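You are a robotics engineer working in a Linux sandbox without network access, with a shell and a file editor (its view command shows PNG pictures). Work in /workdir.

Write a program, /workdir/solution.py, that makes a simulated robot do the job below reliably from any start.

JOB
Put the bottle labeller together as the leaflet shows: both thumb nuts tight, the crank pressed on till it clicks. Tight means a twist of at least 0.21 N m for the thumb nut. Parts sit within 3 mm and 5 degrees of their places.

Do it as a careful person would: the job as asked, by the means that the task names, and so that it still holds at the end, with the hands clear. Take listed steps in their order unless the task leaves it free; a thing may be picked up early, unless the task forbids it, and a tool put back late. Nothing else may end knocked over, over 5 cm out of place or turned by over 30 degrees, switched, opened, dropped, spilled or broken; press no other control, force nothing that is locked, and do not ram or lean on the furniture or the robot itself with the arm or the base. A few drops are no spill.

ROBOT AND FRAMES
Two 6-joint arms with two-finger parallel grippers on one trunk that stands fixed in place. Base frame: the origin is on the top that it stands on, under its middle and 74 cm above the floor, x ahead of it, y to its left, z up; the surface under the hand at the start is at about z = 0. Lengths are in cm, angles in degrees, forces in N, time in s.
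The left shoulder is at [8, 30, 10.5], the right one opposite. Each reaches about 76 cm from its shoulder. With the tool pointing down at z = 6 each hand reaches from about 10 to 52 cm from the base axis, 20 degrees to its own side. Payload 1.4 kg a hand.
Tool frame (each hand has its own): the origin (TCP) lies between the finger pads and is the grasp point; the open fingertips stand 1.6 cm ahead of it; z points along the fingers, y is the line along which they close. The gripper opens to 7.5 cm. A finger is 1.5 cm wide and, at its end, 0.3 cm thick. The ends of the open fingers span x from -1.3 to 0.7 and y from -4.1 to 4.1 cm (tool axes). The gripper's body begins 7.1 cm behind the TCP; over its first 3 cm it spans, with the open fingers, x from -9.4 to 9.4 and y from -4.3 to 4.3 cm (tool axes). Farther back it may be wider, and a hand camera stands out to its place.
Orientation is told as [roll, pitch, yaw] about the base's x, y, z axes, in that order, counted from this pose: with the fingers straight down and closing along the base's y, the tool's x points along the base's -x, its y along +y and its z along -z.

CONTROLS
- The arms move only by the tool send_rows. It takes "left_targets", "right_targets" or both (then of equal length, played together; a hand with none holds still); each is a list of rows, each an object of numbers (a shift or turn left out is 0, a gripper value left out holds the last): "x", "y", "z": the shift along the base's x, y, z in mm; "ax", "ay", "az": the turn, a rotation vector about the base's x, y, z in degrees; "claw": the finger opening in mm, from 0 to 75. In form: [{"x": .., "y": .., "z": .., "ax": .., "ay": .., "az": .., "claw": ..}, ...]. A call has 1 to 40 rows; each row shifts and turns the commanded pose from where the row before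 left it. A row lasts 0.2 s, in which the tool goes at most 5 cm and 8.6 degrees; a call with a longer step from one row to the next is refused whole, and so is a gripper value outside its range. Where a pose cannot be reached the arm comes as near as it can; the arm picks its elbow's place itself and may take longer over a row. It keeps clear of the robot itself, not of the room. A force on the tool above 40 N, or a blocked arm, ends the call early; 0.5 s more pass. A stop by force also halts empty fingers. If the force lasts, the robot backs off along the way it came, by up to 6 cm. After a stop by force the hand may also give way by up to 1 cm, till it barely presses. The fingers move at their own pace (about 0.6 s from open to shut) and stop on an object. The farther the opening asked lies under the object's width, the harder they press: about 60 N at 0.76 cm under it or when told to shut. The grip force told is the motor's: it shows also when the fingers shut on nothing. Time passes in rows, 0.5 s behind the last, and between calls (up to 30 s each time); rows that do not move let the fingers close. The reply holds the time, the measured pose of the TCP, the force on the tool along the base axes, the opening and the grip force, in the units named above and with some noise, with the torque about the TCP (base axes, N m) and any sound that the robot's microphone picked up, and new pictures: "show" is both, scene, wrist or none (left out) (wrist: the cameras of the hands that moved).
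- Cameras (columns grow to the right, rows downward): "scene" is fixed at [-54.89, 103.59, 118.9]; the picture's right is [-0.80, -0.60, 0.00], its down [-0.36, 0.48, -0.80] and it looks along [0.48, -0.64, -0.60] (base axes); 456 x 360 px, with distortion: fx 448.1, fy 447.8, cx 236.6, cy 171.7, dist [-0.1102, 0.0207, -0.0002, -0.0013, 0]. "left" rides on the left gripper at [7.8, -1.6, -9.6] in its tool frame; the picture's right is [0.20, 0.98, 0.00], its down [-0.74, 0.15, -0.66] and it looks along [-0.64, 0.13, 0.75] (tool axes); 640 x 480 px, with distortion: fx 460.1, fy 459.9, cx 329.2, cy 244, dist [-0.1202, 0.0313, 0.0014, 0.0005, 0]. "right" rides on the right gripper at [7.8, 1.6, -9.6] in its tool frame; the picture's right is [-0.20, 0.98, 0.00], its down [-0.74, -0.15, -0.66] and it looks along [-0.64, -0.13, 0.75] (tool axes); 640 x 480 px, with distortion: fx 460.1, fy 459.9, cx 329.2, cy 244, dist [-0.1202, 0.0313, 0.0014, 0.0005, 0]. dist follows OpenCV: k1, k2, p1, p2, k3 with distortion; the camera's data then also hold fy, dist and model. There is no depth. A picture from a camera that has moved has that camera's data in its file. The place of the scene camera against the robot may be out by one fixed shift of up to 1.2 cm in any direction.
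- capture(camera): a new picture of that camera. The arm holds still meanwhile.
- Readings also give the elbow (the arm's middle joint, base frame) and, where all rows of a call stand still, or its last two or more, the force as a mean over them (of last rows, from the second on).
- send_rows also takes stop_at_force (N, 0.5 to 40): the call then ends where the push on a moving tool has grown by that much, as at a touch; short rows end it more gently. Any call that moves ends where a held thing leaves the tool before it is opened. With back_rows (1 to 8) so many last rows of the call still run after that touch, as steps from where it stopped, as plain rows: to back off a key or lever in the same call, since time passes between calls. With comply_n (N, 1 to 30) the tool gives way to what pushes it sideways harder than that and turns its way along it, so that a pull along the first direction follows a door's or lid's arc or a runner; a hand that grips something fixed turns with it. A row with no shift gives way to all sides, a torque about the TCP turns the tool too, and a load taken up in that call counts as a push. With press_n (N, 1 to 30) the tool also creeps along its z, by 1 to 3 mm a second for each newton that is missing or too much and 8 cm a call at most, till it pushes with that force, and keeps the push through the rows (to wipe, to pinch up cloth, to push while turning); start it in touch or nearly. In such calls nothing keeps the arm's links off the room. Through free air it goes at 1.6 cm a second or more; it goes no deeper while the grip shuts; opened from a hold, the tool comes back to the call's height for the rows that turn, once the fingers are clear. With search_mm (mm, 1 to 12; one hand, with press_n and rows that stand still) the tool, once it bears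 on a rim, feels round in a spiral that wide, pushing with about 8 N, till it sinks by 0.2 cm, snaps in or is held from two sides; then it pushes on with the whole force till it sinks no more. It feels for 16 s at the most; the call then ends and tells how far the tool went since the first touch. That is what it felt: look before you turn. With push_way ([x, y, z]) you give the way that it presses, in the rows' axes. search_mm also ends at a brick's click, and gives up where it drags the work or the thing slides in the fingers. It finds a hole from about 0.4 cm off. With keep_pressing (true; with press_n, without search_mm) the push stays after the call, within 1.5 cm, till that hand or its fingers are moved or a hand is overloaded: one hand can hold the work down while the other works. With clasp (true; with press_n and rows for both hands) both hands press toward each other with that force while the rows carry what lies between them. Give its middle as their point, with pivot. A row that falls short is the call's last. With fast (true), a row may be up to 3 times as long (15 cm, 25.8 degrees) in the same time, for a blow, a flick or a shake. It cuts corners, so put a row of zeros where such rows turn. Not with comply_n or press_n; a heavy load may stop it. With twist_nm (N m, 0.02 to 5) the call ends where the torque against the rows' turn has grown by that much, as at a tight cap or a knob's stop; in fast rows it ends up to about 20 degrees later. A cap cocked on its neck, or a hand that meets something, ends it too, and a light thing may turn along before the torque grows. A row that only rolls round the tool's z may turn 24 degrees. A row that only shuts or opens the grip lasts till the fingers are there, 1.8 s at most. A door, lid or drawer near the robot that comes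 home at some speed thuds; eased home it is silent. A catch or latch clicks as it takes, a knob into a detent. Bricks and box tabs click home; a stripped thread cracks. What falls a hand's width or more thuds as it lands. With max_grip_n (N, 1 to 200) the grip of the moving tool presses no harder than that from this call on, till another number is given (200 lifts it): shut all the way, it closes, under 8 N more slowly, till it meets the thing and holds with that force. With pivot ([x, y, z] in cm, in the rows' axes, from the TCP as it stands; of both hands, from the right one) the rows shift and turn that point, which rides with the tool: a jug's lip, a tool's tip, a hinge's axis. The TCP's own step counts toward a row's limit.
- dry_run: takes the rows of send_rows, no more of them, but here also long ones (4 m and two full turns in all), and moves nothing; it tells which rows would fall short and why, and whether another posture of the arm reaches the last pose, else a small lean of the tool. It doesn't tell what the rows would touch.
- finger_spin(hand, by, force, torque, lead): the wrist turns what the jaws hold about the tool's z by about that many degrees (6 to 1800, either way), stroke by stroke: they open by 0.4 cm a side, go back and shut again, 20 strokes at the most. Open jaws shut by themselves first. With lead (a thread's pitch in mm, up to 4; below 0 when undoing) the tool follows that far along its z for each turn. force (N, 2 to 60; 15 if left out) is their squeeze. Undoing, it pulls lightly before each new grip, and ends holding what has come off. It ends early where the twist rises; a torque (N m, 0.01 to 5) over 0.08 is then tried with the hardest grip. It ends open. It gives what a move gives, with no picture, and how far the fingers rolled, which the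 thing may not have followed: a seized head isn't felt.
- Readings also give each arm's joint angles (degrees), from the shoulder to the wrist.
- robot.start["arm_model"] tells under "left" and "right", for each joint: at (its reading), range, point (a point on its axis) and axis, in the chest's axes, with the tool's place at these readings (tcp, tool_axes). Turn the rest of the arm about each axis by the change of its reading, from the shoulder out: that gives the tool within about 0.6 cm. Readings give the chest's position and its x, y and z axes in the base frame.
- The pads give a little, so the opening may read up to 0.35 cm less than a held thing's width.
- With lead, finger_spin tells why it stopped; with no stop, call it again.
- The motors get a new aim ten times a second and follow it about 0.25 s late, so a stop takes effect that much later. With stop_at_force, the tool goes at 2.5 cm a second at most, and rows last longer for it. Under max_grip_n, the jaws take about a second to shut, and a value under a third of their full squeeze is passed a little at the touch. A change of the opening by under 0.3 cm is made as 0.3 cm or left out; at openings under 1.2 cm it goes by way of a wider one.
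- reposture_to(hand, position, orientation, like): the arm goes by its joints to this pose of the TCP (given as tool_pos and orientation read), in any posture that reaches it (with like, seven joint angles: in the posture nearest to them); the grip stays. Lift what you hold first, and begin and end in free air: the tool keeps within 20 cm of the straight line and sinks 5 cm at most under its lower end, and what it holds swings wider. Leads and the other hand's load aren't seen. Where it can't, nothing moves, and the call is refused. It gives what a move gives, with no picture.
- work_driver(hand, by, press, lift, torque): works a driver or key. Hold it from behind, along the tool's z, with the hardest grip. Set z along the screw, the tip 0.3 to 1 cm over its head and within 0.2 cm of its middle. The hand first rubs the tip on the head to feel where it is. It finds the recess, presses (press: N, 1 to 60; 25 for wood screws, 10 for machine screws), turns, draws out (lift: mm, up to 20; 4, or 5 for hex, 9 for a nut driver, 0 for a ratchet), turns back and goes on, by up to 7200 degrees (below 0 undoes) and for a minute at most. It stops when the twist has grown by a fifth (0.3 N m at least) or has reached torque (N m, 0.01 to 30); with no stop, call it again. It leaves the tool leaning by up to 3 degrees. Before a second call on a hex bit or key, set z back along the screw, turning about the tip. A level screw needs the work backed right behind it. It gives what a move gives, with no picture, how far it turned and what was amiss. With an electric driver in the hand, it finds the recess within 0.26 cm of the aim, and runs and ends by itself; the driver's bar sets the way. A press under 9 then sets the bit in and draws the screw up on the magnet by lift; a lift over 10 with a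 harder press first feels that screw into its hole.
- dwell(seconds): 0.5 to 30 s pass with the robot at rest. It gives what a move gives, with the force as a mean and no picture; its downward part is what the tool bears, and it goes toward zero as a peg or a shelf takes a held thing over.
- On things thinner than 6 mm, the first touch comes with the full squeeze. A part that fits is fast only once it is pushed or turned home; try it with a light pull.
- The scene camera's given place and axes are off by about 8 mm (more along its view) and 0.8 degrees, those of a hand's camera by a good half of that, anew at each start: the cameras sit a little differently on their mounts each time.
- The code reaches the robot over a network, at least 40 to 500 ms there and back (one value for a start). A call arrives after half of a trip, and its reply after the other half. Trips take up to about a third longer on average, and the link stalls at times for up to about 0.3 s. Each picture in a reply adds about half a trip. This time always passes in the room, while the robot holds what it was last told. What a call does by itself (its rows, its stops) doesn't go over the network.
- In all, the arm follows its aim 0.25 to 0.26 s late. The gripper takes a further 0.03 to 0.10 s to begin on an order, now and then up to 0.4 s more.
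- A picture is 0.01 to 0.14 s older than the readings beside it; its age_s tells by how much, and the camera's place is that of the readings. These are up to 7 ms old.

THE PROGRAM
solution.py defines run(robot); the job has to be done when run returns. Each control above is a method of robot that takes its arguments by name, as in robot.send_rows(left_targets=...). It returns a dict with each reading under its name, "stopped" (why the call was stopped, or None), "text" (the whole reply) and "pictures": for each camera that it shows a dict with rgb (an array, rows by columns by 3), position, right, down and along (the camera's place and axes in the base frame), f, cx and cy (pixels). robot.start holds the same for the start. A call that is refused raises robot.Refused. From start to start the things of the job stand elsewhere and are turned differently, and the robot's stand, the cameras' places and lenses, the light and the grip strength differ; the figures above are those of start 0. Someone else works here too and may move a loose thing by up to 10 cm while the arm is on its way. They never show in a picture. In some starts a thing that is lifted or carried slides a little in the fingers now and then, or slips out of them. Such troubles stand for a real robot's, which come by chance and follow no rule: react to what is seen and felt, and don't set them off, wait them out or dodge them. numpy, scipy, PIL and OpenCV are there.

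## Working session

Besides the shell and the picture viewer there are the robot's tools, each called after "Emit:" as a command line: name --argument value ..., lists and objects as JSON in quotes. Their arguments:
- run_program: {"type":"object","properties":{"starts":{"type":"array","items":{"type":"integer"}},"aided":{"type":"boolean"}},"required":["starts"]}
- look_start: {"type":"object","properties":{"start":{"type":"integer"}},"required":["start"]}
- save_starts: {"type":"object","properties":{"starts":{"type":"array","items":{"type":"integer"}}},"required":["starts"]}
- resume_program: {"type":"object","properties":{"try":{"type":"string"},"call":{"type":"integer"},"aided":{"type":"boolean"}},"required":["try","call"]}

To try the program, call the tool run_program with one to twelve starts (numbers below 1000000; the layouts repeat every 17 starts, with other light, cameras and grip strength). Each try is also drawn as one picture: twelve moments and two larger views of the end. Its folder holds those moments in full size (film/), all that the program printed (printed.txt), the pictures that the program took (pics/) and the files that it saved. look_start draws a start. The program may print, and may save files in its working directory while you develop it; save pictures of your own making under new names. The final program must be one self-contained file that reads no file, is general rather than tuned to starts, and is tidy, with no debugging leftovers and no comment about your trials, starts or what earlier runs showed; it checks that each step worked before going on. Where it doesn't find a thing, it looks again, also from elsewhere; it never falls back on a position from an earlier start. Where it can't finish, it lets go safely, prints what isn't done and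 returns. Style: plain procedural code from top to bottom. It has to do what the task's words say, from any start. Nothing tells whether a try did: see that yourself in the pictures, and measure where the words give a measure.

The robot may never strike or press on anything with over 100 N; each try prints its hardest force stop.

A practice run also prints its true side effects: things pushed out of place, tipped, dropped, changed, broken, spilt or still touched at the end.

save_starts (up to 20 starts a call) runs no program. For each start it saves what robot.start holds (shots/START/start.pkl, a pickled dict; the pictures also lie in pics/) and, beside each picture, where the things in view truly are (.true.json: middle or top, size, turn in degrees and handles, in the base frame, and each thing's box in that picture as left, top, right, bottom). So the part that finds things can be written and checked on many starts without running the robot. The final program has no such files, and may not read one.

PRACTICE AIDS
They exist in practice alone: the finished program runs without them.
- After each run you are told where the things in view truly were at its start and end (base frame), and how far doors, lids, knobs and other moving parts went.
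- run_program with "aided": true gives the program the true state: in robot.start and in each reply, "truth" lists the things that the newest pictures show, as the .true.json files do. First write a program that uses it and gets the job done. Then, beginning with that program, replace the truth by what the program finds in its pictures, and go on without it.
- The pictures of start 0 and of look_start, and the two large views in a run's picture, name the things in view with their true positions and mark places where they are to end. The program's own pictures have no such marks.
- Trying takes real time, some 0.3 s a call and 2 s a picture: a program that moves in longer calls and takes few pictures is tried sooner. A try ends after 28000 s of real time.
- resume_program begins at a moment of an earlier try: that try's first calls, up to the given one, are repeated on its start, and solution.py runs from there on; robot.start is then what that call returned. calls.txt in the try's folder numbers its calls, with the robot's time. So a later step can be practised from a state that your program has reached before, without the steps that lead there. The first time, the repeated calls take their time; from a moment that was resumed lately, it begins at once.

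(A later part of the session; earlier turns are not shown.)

```bash
cd /workdir && ls && wc -l src/*.py && cat build.sh && cat ed.py
```

```text
ba.pkl
build.sh
dev.py
ed.py
eps
explore2.py
explore_head.py
fake.py
hooks.py
kin.py
layouts.py
lg.sh
mc.sh
mkE.py
mkS.py
mont.py
pics
plan_views.py
resume.py
runs
sba.py
sh.py
shots
show_truth.py
solution.py
src
src_v1
src_v2
src_v3
src_v4
src_v5
start0
t1.py
t10.py
t11.py
t12.py
t13.py
t14.py
t15.py
t16.py
t17.py
t18.py
t19.py
t2.py
t20.py
t21.py
t21b.py
t22.py
t23.py
t24.py
t25.py
t26.py
t27.py
t28.py
t29.py
t3.py
t30.py
t31.py
t32.py
t33.py
t34.py
t35.py
t36.py
t37.py
t38.py
t39.py
t4.py
t40.py
t41.py
t42.py
t43.py
t44.py
t45.py
t46.py
t47.py
t48.py
t49.py
t5.py
t50.py
t51.py
t52.py
t53.py
t6.py
t7.py
t8.py
t9.py
views.txt
vis0.py
vis1.py
   19 src/00_head.py
  145 src/10_arm.py
   70 src/20_shapes.py
  121 src/30_space.py
  163 src/40_moves.py
  244 src/50_seeing.py
  269 src/60_finding.py
  238 src/70_looking.py
  206 src/80_planning.py
  451 src/85_handling.py
 1926 total
#!/bin/bash
cd /workdir; cat src/*.py hooks.py "$@" > solution.py; python -c "import ast;ast.parse(open('solution.py').read())"; python -m pyflakes solution.py 2>/dev/null; wc -l solution.py
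import re
def sub(f,a,b):
    f=F(f); s=open(f).read(); assert s.count(a)>=1,(f,a); open(f,'w').write(s.replace(a,b,1))
def F(f):
    import glob; return glob.glob('/workdir/src/%s*.py'%f)[0]
def func(f,name,new):
    f=F(f); s=open(f).read(); m=re.search(r'^def %s\(.*?(?=\n\n\n|\n?\Z)'%name,s,re.S|re.M); assert m,(f,name)
    rest=s[m.end():]
    open(f,'w').write(s[:m.start()]+new.strip('\n')+(rest if new.strip() else rest.lstrip('\n')))
```

```bash
cd /workdir && cat src/00_head.py src/10_arm.py src/20_shapes.py
```

```text
"""Puts the bottle labeller together, in the order of its leaflet.

Lengths are in cm and angles in radians. Things are found by fitting the edges of their shapes to the
pictures of the hand cameras; the same pictures calibrate the arms against the deck and the boards.
"""
import cv2
import numpy as np
from numpy.linalg import inv, norm
from scipy.optimize import least_squares
from scipy.spatial import ConvexHull
from scipy.spatial.transform import Rotation

DOWN = np.diag([-1.0, 1.0, -1.0])
UP = np.array([0.0, 0.0, 1.0])
MIDDLE = np.array([32.0, 0.0, 0.0])
JOINT_LOW = np.array([-140, -80, 32, -88, -84, -118])
JOINT_HIGH = np.array([140, 112, 165, 88, 84, 118])
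PARKED = {'right': np.radians([-22, -18, 88, 78, 0, 0]), 'left': np.radians([35, -18, 88, 78, 0, 0])}
ARM, THINGS, STATE = {}, {}, {}
# ---------------------------------------------------------------- arms

def turn(v):
    return cv2.Rodrigues(np.asarray(v, float))[0]


def turn_of(R):
    return Rotation.from_matrix(R).as_rotvec()


def about(axis, a):
    """Rotations about a coordinate axis, for one angle or an array of angles."""
    a = np.asarray(a, float)
    R = np.zeros(a.shape + (3, 3))
    i, j = (axis + 1) % 3, (axis + 2) % 3
    R[..., axis, axis] = 1
    R[..., i, i] = R[..., j, j] = np.cos(a)
    R[..., j, i] = np.sin(a)
    R[..., i, j] = -np.sin(a)
    return R


def frame(R=np.eye(3), t=(0, 0, 0)):
    R, t = np.asarray(R, float), np.asarray(t, float)
    T = np.zeros(np.broadcast_shapes(R.shape[:-2], t.shape[:-1]) + (4, 4))
    T[..., :3, :3], T[..., :3, 3], T[..., 3, 3] = R, t, 1
    return T


def shift(x=0.0, y=0.0, z=0.0):
    return frame(t=(x, y, z))


def apply(T, P):
    return P @ np.swapaxes(T[..., :3, :3], -1, -2) + (T[:3, 3] if T.ndim == 2 else T[..., None, :3, 3])


def nudged(T, x, pivot):
    """The frame T shifted by x[:3] and turned by x[3:] about the pivot."""
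    R = turn(x[3:])
    return frame(R, pivot + x[:3] - R @ pivot) @ T


def unit(v):
    return v / (norm(v, axis=-1, keepdims=True) + 1e-12)


def set_up_arm(hand, start):
    model = start['arm_model'][hand]
    at = np.radians(model['at'])
    point = np.array(model['point']) + start['chest position']
    tcp = np.array(model['tcp']) + start['chest position']
    axes = np.array(model['tool_axes'])
    upper, fore = point[3] - point[1], point[4] - point[3]
    wrist = point[6] + axes[2] * ((point[5] - point[6]) @ axes[2])
    ARM[hand] = dict(
        base=np.r_[point[0, :2], point[1, 2]], out=norm((point[1] - point[0])[:2]),
        upper=norm(upper), fore=norm(fore), drop=norm(wrist - point[4]),
        tool=axes @ (tcp - wrist), bend=at[1] + at[3] - np.arccos(fore[2] / norm(fore)),
        fix=np.zeros(18), load=None)
    told = inv(read_pose(hand)) @ camera_pose(start['pictures'][hand])
    ARM[hand].update(aim=joints(hand), told=told, mount=told)


def forward(hand, q):
    """The tool's frame, and points and axes of the joints, for joint angles as they are read."""
    a = ARM[hand]
    q = np.asarray(q, float)
    spin = about(2, q[..., 0])
    out, side, up = spin[..., 0], spin[..., 1], spin[..., 2]

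    def link(length, angle):
        return length * (np.sin(angle)[..., None] * out + np.cos(angle)[..., None] * up)

    shoulder = a['base'] + a['out'] * out
    elbow = shoulder + link(a['upper'], q[..., 1])
    knuckle = elbow + link(a['fore'], q[..., 1] + q[..., 2] - a['bend'])
    pitch = q[..., 1] + q[..., 2] + q[..., 3]
    wrist = knuckle + link(a['drop'], pitch)
    R4 = spin @ about(1, pitch)
    R = R4 @ about(0, q[..., 4]) @ about(2, q[..., 5])
    points = np.stack([a['base'] + 0 * out, shoulder, elbow, knuckle, wrist, wrist], -2)
    axes = np.stack([up, side, side, side, R4[..., 0], R[..., 2]], -2)
    return frame(R, wrist + R @ a['tool']), points, axes


def inverse(hand, T):
    """Joint angles for a tool frame (or an array of them), and their margin to the limits in degrees."""
    a = ARM[hand]
    R = T[..., :3, :3]
    w = T[..., :3, 3] - R @ a['tool'] - a['base']
    q1 = np.arctan2(w[..., 1], w[..., 0])
    L = about(2, -q1) @ R
    q5 = -np.arcsin(np.clip(L[..., 1, 2], -1, 1))
    q6 = np.arctan2(L[..., 1, 0], L[..., 1, 1])
    pitch = np.arctan2(L[..., 0, 2], L[..., 2, 2]) % (2 * np.pi)
    r = np.hypot(w[..., 0], w[..., 1]) - a['out'] - a['drop'] * np.sin(pitch)
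    z = w[..., 2] - a['drop'] * np.cos(pitch)
    c = (r * r + z * z - a['upper'] ** 2 - a['fore'] ** 2) / (2 * a['upper'] * a['fore'])
    e = np.arccos(np.clip(c, -1, 1))
    q2 = np.arctan2(r, z) - np.arctan2(a['fore'] * np.sin(e), a['upper'] + a['fore'] * np.cos(e))
    q = np.stack([q1, q2, e + a['bend'], pitch - q2 - e - a['bend'], q5, q6], -1)
    margin = np.minimum(np.degrees(q) - JOINT_LOW, JOINT_HIGH - np.degrees(q)).min(-1)
    return q, np.where(np.abs(c) < 1, margin, -99.0)


def camera_pose(picture):
    axes = np.array([picture['right'], picture['down'], picture['along']]).T
    return frame(Rotation.from_matrix(axes).as_matrix(), picture['position'])


def read_pose(hand):
    reply = STATE['reply']
    R = Rotation.from_euler('xyz', reply[hand + '_orientation'], degrees=True).as_matrix()
    return frame(R @ DOWN, reply[hand + '_tool_pos'])


def joints(hand):
    return inverse(hand, read_pose(hand))[0]


def opening(hand):
    return STATE['reply'][hand + '_gripper_width']


def base_fix(hand):
    return nudged(np.eye(4), ARM[hand]['fix'][6:12], MIDDLE)


def tool_fix(hand):
    return nudged(np.eye(4), ARM[hand]['fix'][12:], np.zeros(3))


def true_pose(hand, q=None):
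    """Where the tool truly is, by the calibration, when the joints read q."""
    q = joints(hand) if q is None else q
    return base_fix(hand) @ forward(hand, q + ARM[hand]['fix'][:6])[0] @ tool_fix(hand)


def solve(hand, T):
    """Joint readings that put the tool truly at T, and their margin to the limits."""
    q, margin = inverse(hand, inv(base_fix(hand)) @ T @ inv(tool_fix(hand)))
    q = q - ARM[hand]['fix'][:6]
    room = np.minimum(np.degrees(q) - JOINT_LOW, JOINT_HIGH - np.degrees(q)).min(-1)
    return q, np.where(margin > -99, room, -99.0)


# ---------------------------------------------------------------- shapes
# A shape is made of upright cylinders (x, y, r, z0, z1) and boxes (x0, x1, y0, y1, z0, z1).
# Rings (x, y, r, z) and slots (x0, x1, y0, y1, z) are the rims of its holes.
# Its colour is two tints and their tolerance, and the range of its brightness, all against the table's white.
# Its ups are those of its own directions that may point upward where it lies.

def bore(r, height, y=0.0):
    return [(0, y, r, 0), (0, y, r, height)]


def leaning(*angles):
    return [(np.sin(a), 0, np.cos(a)) for a in np.radians(angles)]


BLACK, WHITE = (0.0, -0.04, 0.19, -9, -0.55), (0.01, 0.02, 0.13, -0.8, 9)
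BOARD = (-12.8, 12.8, -12.8, 12.8, 0, 0.8)
SHAPES = {
    'deck': dict(
        box=[(-7.97, 7.97, -12.55, 12.55, 0.08, 1.6), (-0.63, 4.71, -11.88, -10.16, 1.6, 2.98),
             (3.08, 4.02, -4.99, -4.05, 1.6, 6.93)],
        cyl=[(-4.97, y, 0.39, 1.6, 7.87) for y in (0.39, -3.21, -10.42)]
        + [(-4.97, -6.82, 0.69, 1.6, 6.82), (-4.97, -6.82, 0.38, 6.82, 8.89), (1.83, 7.18, 0.58, 1.6, 7.85),
           (1.83, 7.18, 0.38, 7.85, 9.5), (3.55, -4.52, 0.45, 6.93, 8.12)],
        slot=[(0, 4.08, -11.32, -10.72, 2.98)], step=0.3),
    'left board': dict(box=[BOARD], step=0.4),
    'right board': dict(box=[BOARD], step=0.4),
    'holders': dict(
        box=[(-10.9, -7.1, y - 0.4, y + 0.4, 0.8, 1.6) for y in (-1.6, 5.4)]
        + [(x - 0.3, x + 0.3, y - 0.4, y + 0.4, 1.6, 2.2) for x in (-10.6, -7.4) for y in (-1.6, 5.4)]
        + [(x - 0.3, x + 0.3, -11, -7, 0.8, 1.8) for x in (6.9, 8.1)] + [(9.5, 10.5, -0.8, 0.2, 0.8, 2.0)],
        cyl=[(x, y, 0.33, 0.8, 2.2) for x, y in ((-1, -5.8), (-1.5, 2.3), (-1, 9.2), (5.8, -0.4))]),
    'leaflet': dict(box=[(0, 32.4, -21, 21, -0.4, 0)], step=0.6),
    'reel plate': dict(cyl=[(0, 0, 5, 0, 0.4), (0, 0, 1.85, 0.4, 2.2)], ring=bore(0.63, 2.2),
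                       colour=(-0.47, -0.88, 0.25, -9, 9), ups=leaning(0, 12, 155, 180)),
    'label reel': dict(cyl=[(0, 0, 2.9, 0, 4.5)], ring=bore(1.9, 4.5) + bore(2.13, 4.5),
                       colour=(0.06, 0.2, 0.14, -1, 9), ups=leaning(0, 14, 90)),
    'reel cover': dict(cyl=[(0, 0, 1.85, 0, 0.6), (0, 0, 4, 0.6, 0.9), (0, 0, 1.29, 0.9, 2.2)], ring=bore(0.63, 2.2),
                       colour=BLACK, ups=leaning(0, 14, 155, 180)),
    'thumb nut': dict(cyl=[(0, 0, 0.8, 0, 0.58), (0, 0, 1.51, 0.64, 1.28), (0, 0, 1.39, 0.58, 1.4)],
                      ring=bore(0.46, 1.4), colour=(0.31, 1.3, 0.25, -9, 9), ups=leaning(0, 22, 45, 90, 160, 180)),
    'guide roller': dict(cyl=[(0, 0, 1.1, 0.08, 4.92), (0, 0, 1.01, 0, 5)], ring=bore(0.55, 5), colour=WHITE,
                         ups=leaning(0, 90, 65, 45, 20)),
    'press roller': dict(cyl=[(0, 0, 1.6, 0.08, 4.92), (0, 0, 1.51, 0, 5)], ring=bore(0.55, 5),
                         colour=(1.0, 1.25, 0.22, -9, 9), ups=leaning(0, 90, 65, 45, 20)),
    'bridge bar': dict(box=[(-1.3, 1.3, -6.8, 6.8, 0, 0.8)],
                       ring=[r for y in (-5.4, -1.8, 1.8, 5.4) for r in bore(0.46, 0.8, y)],
                       colour=(1.5, 0.88, 0.25, -9, 9), ups=[(0, 0, 1), (0, 0.15, 1), (0, 0.4, 1), (1, 0, 0)]),
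    'peel plate': dict(box=[(-2, 2, -0.25, 0.25, 0, 5.6)], ups=[(0, 0, 1), (0, 1, 0)]),
    'winding spool': dict(cyl=[(0, 0, 2.6, 0, 0.3), (0, 0, 1.75, 0.3, 5.1), (0, 0, 2.6, 5.1, 5.4)],
                          slot=[(-0.54, 0.54, -0.54, 0.54, z) for z in (0, 5.4)],
                          colour=(-0.68, 0.15, 0.2, -9, 9), ups=leaning(0, 14, 90)),
    'crank': dict(cyl=[(0, 0, 1.2, 0, 1.9), (4, 0, 0.76, 1.8, 4.45)], box=[(0, 4.76, -0.64, 0.64, 1.2, 1.8)],
                  ring=[(0, 0, 0.48, 0)], colour=BLACK,
                  ups=[(0.1, 1, 0), (0.1, -1, 0), (-0.35, 0, 1), (0.6, 0, -1)]),
}
HELD_ON_BOARD = {'bridge bar': shift(-9, 2, 1.6), 'peel plate': frame(about(2, np.pi / 2), (7.5, -9, 0.8))}

# The parts in the leaflet's order: x, y and z of the seat on the deck, and the height at which the part enters.
SEATS = {
    'reel plate': (1.83, 7.18, 1.6, 9.5), 'label reel': (1.83, 7.18, 2.0, 9.5), 'reel cover': (1.83, 7.18, 5.9, 9.5),
    'thumb nut 1': (1.83, 7.18, 8.1, 9.5), 'guide roller 1': (-4.97, 0.39, 1.6, 7.9),
    'guide roller 2': (-4.97, -3.21, 1.6, 7.9), 'press roller': (-4.97, -10.42, 1.6, 7.9),
    'bridge bar': (-4.97, -5.015, 6.8, 8.9), 'thumb nut 2': (-4.97, -6.82, 7.6, 8.9),
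    'peel plate': (2.04, -11.02, 1.6, 3.0), 'winding spool': (3.55, -4.52, 1.6, 8.15), 'crank': (3.55, -4.52, 7.0, 8.15)}
HOVER = 1.6
LEAD = 0.125
TIGHT = 0.21
FOUND, SURE = 0.33, 0.5
```

```bash
cd /workdir && cat src/30_space.py src/40_moves.py
```

```text
# ---------------------------------------------------------------- free space

def shape_of(name):
    return SHAPES[name.rstrip(' 12')]


def corners(shape):
    """Points round the rims of a shape's solids."""
    if 'corners' not in shape:
        points = []
        for x, y, r, z0, z1 in shape.get('cyl', []):
            a = np.linspace(0, 2 * np.pi, 8 + 4 * int(r), endpoint=False)
            points += [(x + r * np.cos(b), y + r * np.sin(b), z) for b in a for z in (z0, z1)]
        for x0, x1, y0, y1, z0, z1 in shape.get('box', []):
            points += [(x, y, z) for x in np.linspace(x0, x1, 3) for y in np.linspace(y0, y1, 5) for z in (z0, z1)]
        shape['corners'] = np.array(points)
    return shape['corners']


def middle_of(shape):
    return (corners(shape).min(0) + corners(shape).max(0)) / 2


def centre(name):
    return apply(THINGS[name], middle_of(shape_of(name)))


def seat(name):
    return THINGS['deck'] @ shift(*SEATS[name][:3])


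def entry_of(name):
    """How far over its seat a part is as it enters."""
    return SEATS[name][3] - SEATS[name][2]


def off_seat(name, T):
    """How far a part's axis is beside and over where it belongs, and how far it leans."""
    T, middle = inv(seat(name)) @ T, middle_of(shape_of(name)) * UP
    off, level = apply(T, middle) - middle, (T @ handling(name)['same'])[:, 2, 2].max()
    return norm(off[:2]), off[2], np.arccos(np.clip(level, -1, 1))


def yaw_of(T):
    return np.arctan2(T[..., 1, 0], T[..., 0, 0])


def gap_to_shape(shape, Q):
    gaps = []
    for x, y, r, z0, z1 in shape.get('cyl', []):
        gaps.append(np.c_[np.hypot(Q[:, 0] - x, Q[:, 1] - y) - r, np.maximum(z0 - Q[:, 2], Q[:, 2] - z1)])
    for box in shape.get('box', []):
        gaps.append(np.maximum(box[0::2] - Q, Q - box[1::2]))
    return np.min([norm(np.maximum(g, 0), axis=1) + np.minimum(g.max(1), 0) for g in gaps], 0)


def gap_to_things(P, skip=(), table=True):
    """Distance from each point to the table and to the things on it, exact up to 6 cm."""
    flat = P.reshape(-1, 3)
    gaps = flat[:, 2] - (STATE['unseen height'] if table else -20)
    for name, T in THINGS.items():
        if name not in skip:
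            rim = apply(T, corners(shape_of(name)))
            low = np.flatnonzero(flat[:, 2] < rim[:, 2].max() + 6)
            near = low[(np.abs(flat[low, :2] - rim[:, :2].mean(0)) < np.ptp(rim[:, :2], axis=0) / 2 + 7).all(1)]
            if len(near):
                gaps[near] = np.minimum(gaps[near], gap_to_shape(shape_of(name), apply(inv(T), flat[near])))
    return gaps.reshape(P.shape[:-1])


def gap_to_room(P):
    """Distance to the walls on the right, to the posts of the robot and to where the leaflet may be."""
    x, y, z = P[..., 0], P[..., 1], P[..., 2]
    gaps = [y + 70, np.maximum(y - STATE['wall'], 27 - x), np.hypot(x - 1, y) - 7]
    gaps += [np.maximum(np.hypot(x - a['base'][0], y - a['base'][1]) - 6.5, z - 15) for a in ARM.values()]
    if 'leaflet' not in THINGS:
        gaps.append(np.maximum(0.8 * (47 - x) + 0.58 * z, -37 - y))
    return np.min(gaps, 0)


def finger_balls():
    """Balls (x, y, z, r) that fill one finger, whose pad lies in the plane y = 0."""
    balls, z = [], 1.45
    while z > -7:
        r = np.interp(-z, [-1.6, 1.1, 5], [0.15, 0.39, 1.2])
        back = np.interp(-z, [-1.6, 1.3, 3.1, 5, 6.5], [-0.3, -3.0, -4.7, -7.6, -9.4])
        count = int((0.68 - back) / max(0.4, 1.7 * r)) + 1
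        balls += [(x, r, z, r + 0.03 * (1.45 - z)) for x in np.linspace(back + r, 0.68 - r, count)]
        z -= max(0.4, 1.5 * r)
    return np.array(balls)


FINGER_BALLS = finger_balls()
BODY_BALLS = np.array([(x, y, -9.0, 2.3) for x in (-7.6, -4.4, -1.2) for y in (-3, 0, 3)]
                      + [(-4.4, 0, -13, 3.8), (-4.4, 0, -17, 4.2)])


def hand_balls(hand, width):
    finger = FINGER_BALLS + (0, width / 2, 0, 0)
    eye = ARM[hand]['mount'][:3, 3]
    stalk = [np.r_[eye + (0.5, 0, -0.5), 2.2], np.r_[eye - (2.5, 0, 0), 1.2], np.r_[eye - (5, 0, 0), 1.2]]
    return np.vstack([finger, finger * (1, -1, 1, 1), BODY_BALLS, stalk])


def clearance(hand, q, width, skip=(), load=None):
    """The least gap round the hand, and round the points of its load, at each of the postures q."""
    balls = hand_balls(hand, width)
    if load is not None:
        balls = np.vstack([balls, np.c_[load, np.zeros(len(load))]])
    P = apply(true_pose(hand, q), balls[:, :3])
    _, links, axes = forward(hand, q)
    shoulder, upper = links[:, None, 1], links[:, None, 2] - links[:, None, 1]
    along = np.clip(((P - shoulder) * upper).sum(-1) / (upper * upper).sum(-1), 0, 1)
    to_arm = norm(P - shoulder - along[..., None] * upper, axis=-1) - 4
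    gaps = np.minimum(np.minimum(gap_to_things(P, skip), gap_to_room(P)), to_arm) - balls[:, 3]
    motors = np.stack([links[:, 3], links[:, 4] - 6 * axes[:, 4]], 1)
    to_motors = np.minimum(gap_to_things(motors, skip), gap_to_room(motors)).min(1) - 4.8
    to_axis = 0.4 * (norm((links[:, 4] - links[:, 0])[:, :2], axis=1) - 7)
    return np.min([gaps.min(1), to_motors, to_axis], 0)


# ---------------------------------------------------------------- moving

class Trouble(Exception):
    """A step did not go as planned; the scene has to be looked at again."""


def call(control, **arguments):
    try:
        STATE['reply'] = getattr(STATE['robot'], control)(**arguments)
    except STATE['robot'].Refused as refusal:
        raise Trouble('a move was refused: %s' % refusal)
    heard = str(STATE['reply'].get('heard'))
    snap, pop = max(heard.rfind('snap'), heard.rfind('click')), heard.rfind('pop')
    if snap != pop:
        STATE['clicked'] = snap > pop
    return STATE['reply']


def send(hand, path, claw=None, **options):
    """Plays a path of joint aims as rows. Returns whether it ran to its end."""
    path = np.vstack([ARM[hand]['aim'], path])
    T = forward(hand, path)[0]
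    steps = np.c_[10 * np.diff(T[:, :3, 3], axis=0),
                  np.degrees(turn_of(T[1:, :3, :3] @ np.swapaxes(T[:-1, :3, :3], 1, 2)))]
    rows = [dict(zip(('x', 'y', 'z', 'ax', 'ay', 'az'), step.tolist())) for step in steps]
    if claw is not None:
        rows[0]['claw'] = float(np.clip(10 * claw, 0, 75))
    for first in range(0, len(rows), 40):
        reply = call('send_rows', **{hand + '_targets': rows[first:first + 40]}, **options)
        if reply['stopped'] or any('out of reach' in key for key in reply):
            ARM[hand]['aim'] = joints(hand)
            return False
    ARM[hand]['aim'] = path[-1]
    return True


def set_claw(hand, width, **options):
    send(hand, [ARM[hand]['aim']] * 2, claw=width, **options)


def paced(hand, knots):
    """A path through these postures, in rows that start and end gently."""
    dense = np.vstack([np.linspace(a, b, 12)[1:] for a, b in zip(knots[:-1], knots[1:])])
    dense = np.vstack([knots[0], dense])
    T = forward(hand, dense)[0]
    swing = norm(turn_of(T[1:, :3, :3] @ np.swapaxes(T[:-1, :3, :3], 1, 2)), axis=1)
    effort = np.maximum(norm(np.diff(T[:, :3, 3], axis=0), axis=1) / 2.0, swing / 0.085)
    effort = np.r_[0, np.cumsum(np.maximum(effort, np.abs(np.diff(dense, axis=0)).max(1) / 0.085) + 1e-6)]
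    s = np.linspace(0, 1, int(1.1 * effort[-1]) + 3)[1:]
    s = (s * s * (3 - 2 * s) + s) / 2 * effort[-1]
    return np.stack([np.interp(s, effort, column) for column in dense.T], 1)


def load_points(hand):
    load = ARM[hand]['load']
    if load:
        rim = corners(shape_of(load['name']))
        return apply(load['pose'], np.vstack([rim, rim[::3] * (0.5, 0.5, 1), rim[:2] * (0, 0, 1)]))


def route(hand, goal, width):
    """A path to the goal posture that keeps clear of everything known, or None."""
    start, load = ARM[hand]['aim'], load_points(hand)
    lift, pull = np.radians([0, -1, 0, 0, 0, 0]), np.radians([0, -1, 1.3, -0.3, 0, 0])
    ends = clearance(hand, np.array([start, goal]), width, load=load)
    routes = [[start, start + a * lift, goal + b * lift, goal]
              for a, b in sorted(((a, b) for a in (0, 6, 13, 24) for b in (0, 6, 13, 24)), key=sum)]
    random = np.random.default_rng(0)
    for _ in range(120):
        near = [end + random.choice([0, 8, 16]) * lift + random.choice([0, 0, 15, 30]) * pull for end in (start, goal)]
        via = np.mean(near, 0) + np.radians(random.normal([0, -10, 0, 0, 0, 0], [10, 15, 15, 15, 15, 15]))
        knots = np.clip([near[0], via, near[1]], np.radians(JOINT_LOW + 2), np.radians(JOINT_HIGH - 2))
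        routes.append([start, *knots, goal])
    best, best_room = None, -np.inf
    for knots in routes:
        path = paced(hand, knots)
        T = forward(hand, np.vstack([start, path]))[0][:, :3, 3]
        needed = np.minimum(1.8, np.minimum(ends[0] + 0.15 * norm(T[1:] - T[0], axis=1),
                                            ends[1] + 0.15 * norm(T[1:] - T[-1], axis=1)) - 0.2)
        gaps = clearance(hand, path, width, load=load)
        room = (gaps - needed).min()
        if room >= 0:
            return path
        if room > best_room and gaps.min() > min(0.6, ends.min() - 0.2):
            best, best_room = path, room
    return best


def travel(hand, goal, width=None):
    """Goes to a posture. The fingers close to the width before it, or open to it afterwards."""
    if width and width < opening(hand) - 0.3:
        set_claw(hand, width)
    lag = miss(hand, aimed(hand), np.zeros(3))
    if norm(lag[:3]) > 1.5 or norm(lag[3:]) > 0.08:
        note('resync', hand, off=lag)
        ARM[hand]['aim'] = joints(hand)
    path = route(hand, goal, opening(hand))
    if path is None:
        raise Trouble('no free way for the %s hand' % hand)
    if not send(hand, path):
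        raise Trouble('the %s hand was stopped on its way' % hand)
    if width and width > opening(hand) + 0.3:
        set_claw(hand, width)


def aimed(hand):
    return true_pose(hand, ARM[hand]['aim'])


def slide(hand, T, pace=1.0, **options):
    """Moves the aim in a straight line to the true pose T."""
    here = aimed(hand)
    way = change(here, T, here[:3, 3])
    count = int(max(norm(way[:3]) / pace, norm(way[3:]) / 0.05)) + 1
    q, margin = solve(hand, np.array([nudged(here, way * (i + 1) / count, here[:3, 3]) for i in range(count)]))
    if margin.min() < -1.5:
        raise Trouble('the %s hand cannot reach that far' % hand)
    if not send(hand, q, **options):
        raise Trouble('the %s hand was stopped' % hand)


def miss(hand, T, point):
    """The shift and turn that would take the tool to T, as they show at a point that rides with the tool."""
    here = true_pose(hand)
    return change(here, T, apply(here, point))


def correct(hand, x, point, pace=0.5):
    slide(hand, nudged(aimed(hand), x, apply(aimed(hand), point)), pace)


def push(hand, depth):
    correct(hand, np.r_[0, 0, -depth, 0, 0, 0], np.zeros(3), 0.3)


def home_in(hand, T, way, heights, point=np.zeros(3)):
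    """Goes to each of the heights over T, along the way, making up for what the soft joints fall short."""
    for height in heights:
        x = miss(hand, shift(*height * way) @ T, point)
        along = x[:3] @ way * way
        correct(hand, np.r_[along + 0.8 * (x[:3] - along), 0.6 * x[3:]], point)


def rise(hand, way=UP, least=2.0):
    """Backs off along the way till the hand and its load are clear of things, as far as the arm reaches."""
    here, heights = aimed(hand), np.arange(0.5, 14, 0.5)
    q, margin = solve(hand, frame(t=heights[:, None] * way) @ here)
    count = np.argmin(np.r_[margin > 0, False])
    if count:
        gaps = clearance(hand, q[:count], opening(hand), load=load_points(hand))
        last = np.argmax(np.minimum(gaps, 1.5) - 9 * (heights[:count] < least) + 0.001 * np.minimum(heights[:count], least))
        slide(hand, shift(*heights[last] * way) @ here, 0.6)


def park(hand):
    if np.abs(ARM[hand]['aim'] - PARKED[hand]).max() > 0.05:
        travel(hand, PARKED[hand])


def make_room(hand):
    park('left' if hand == 'right' else 'right')
```

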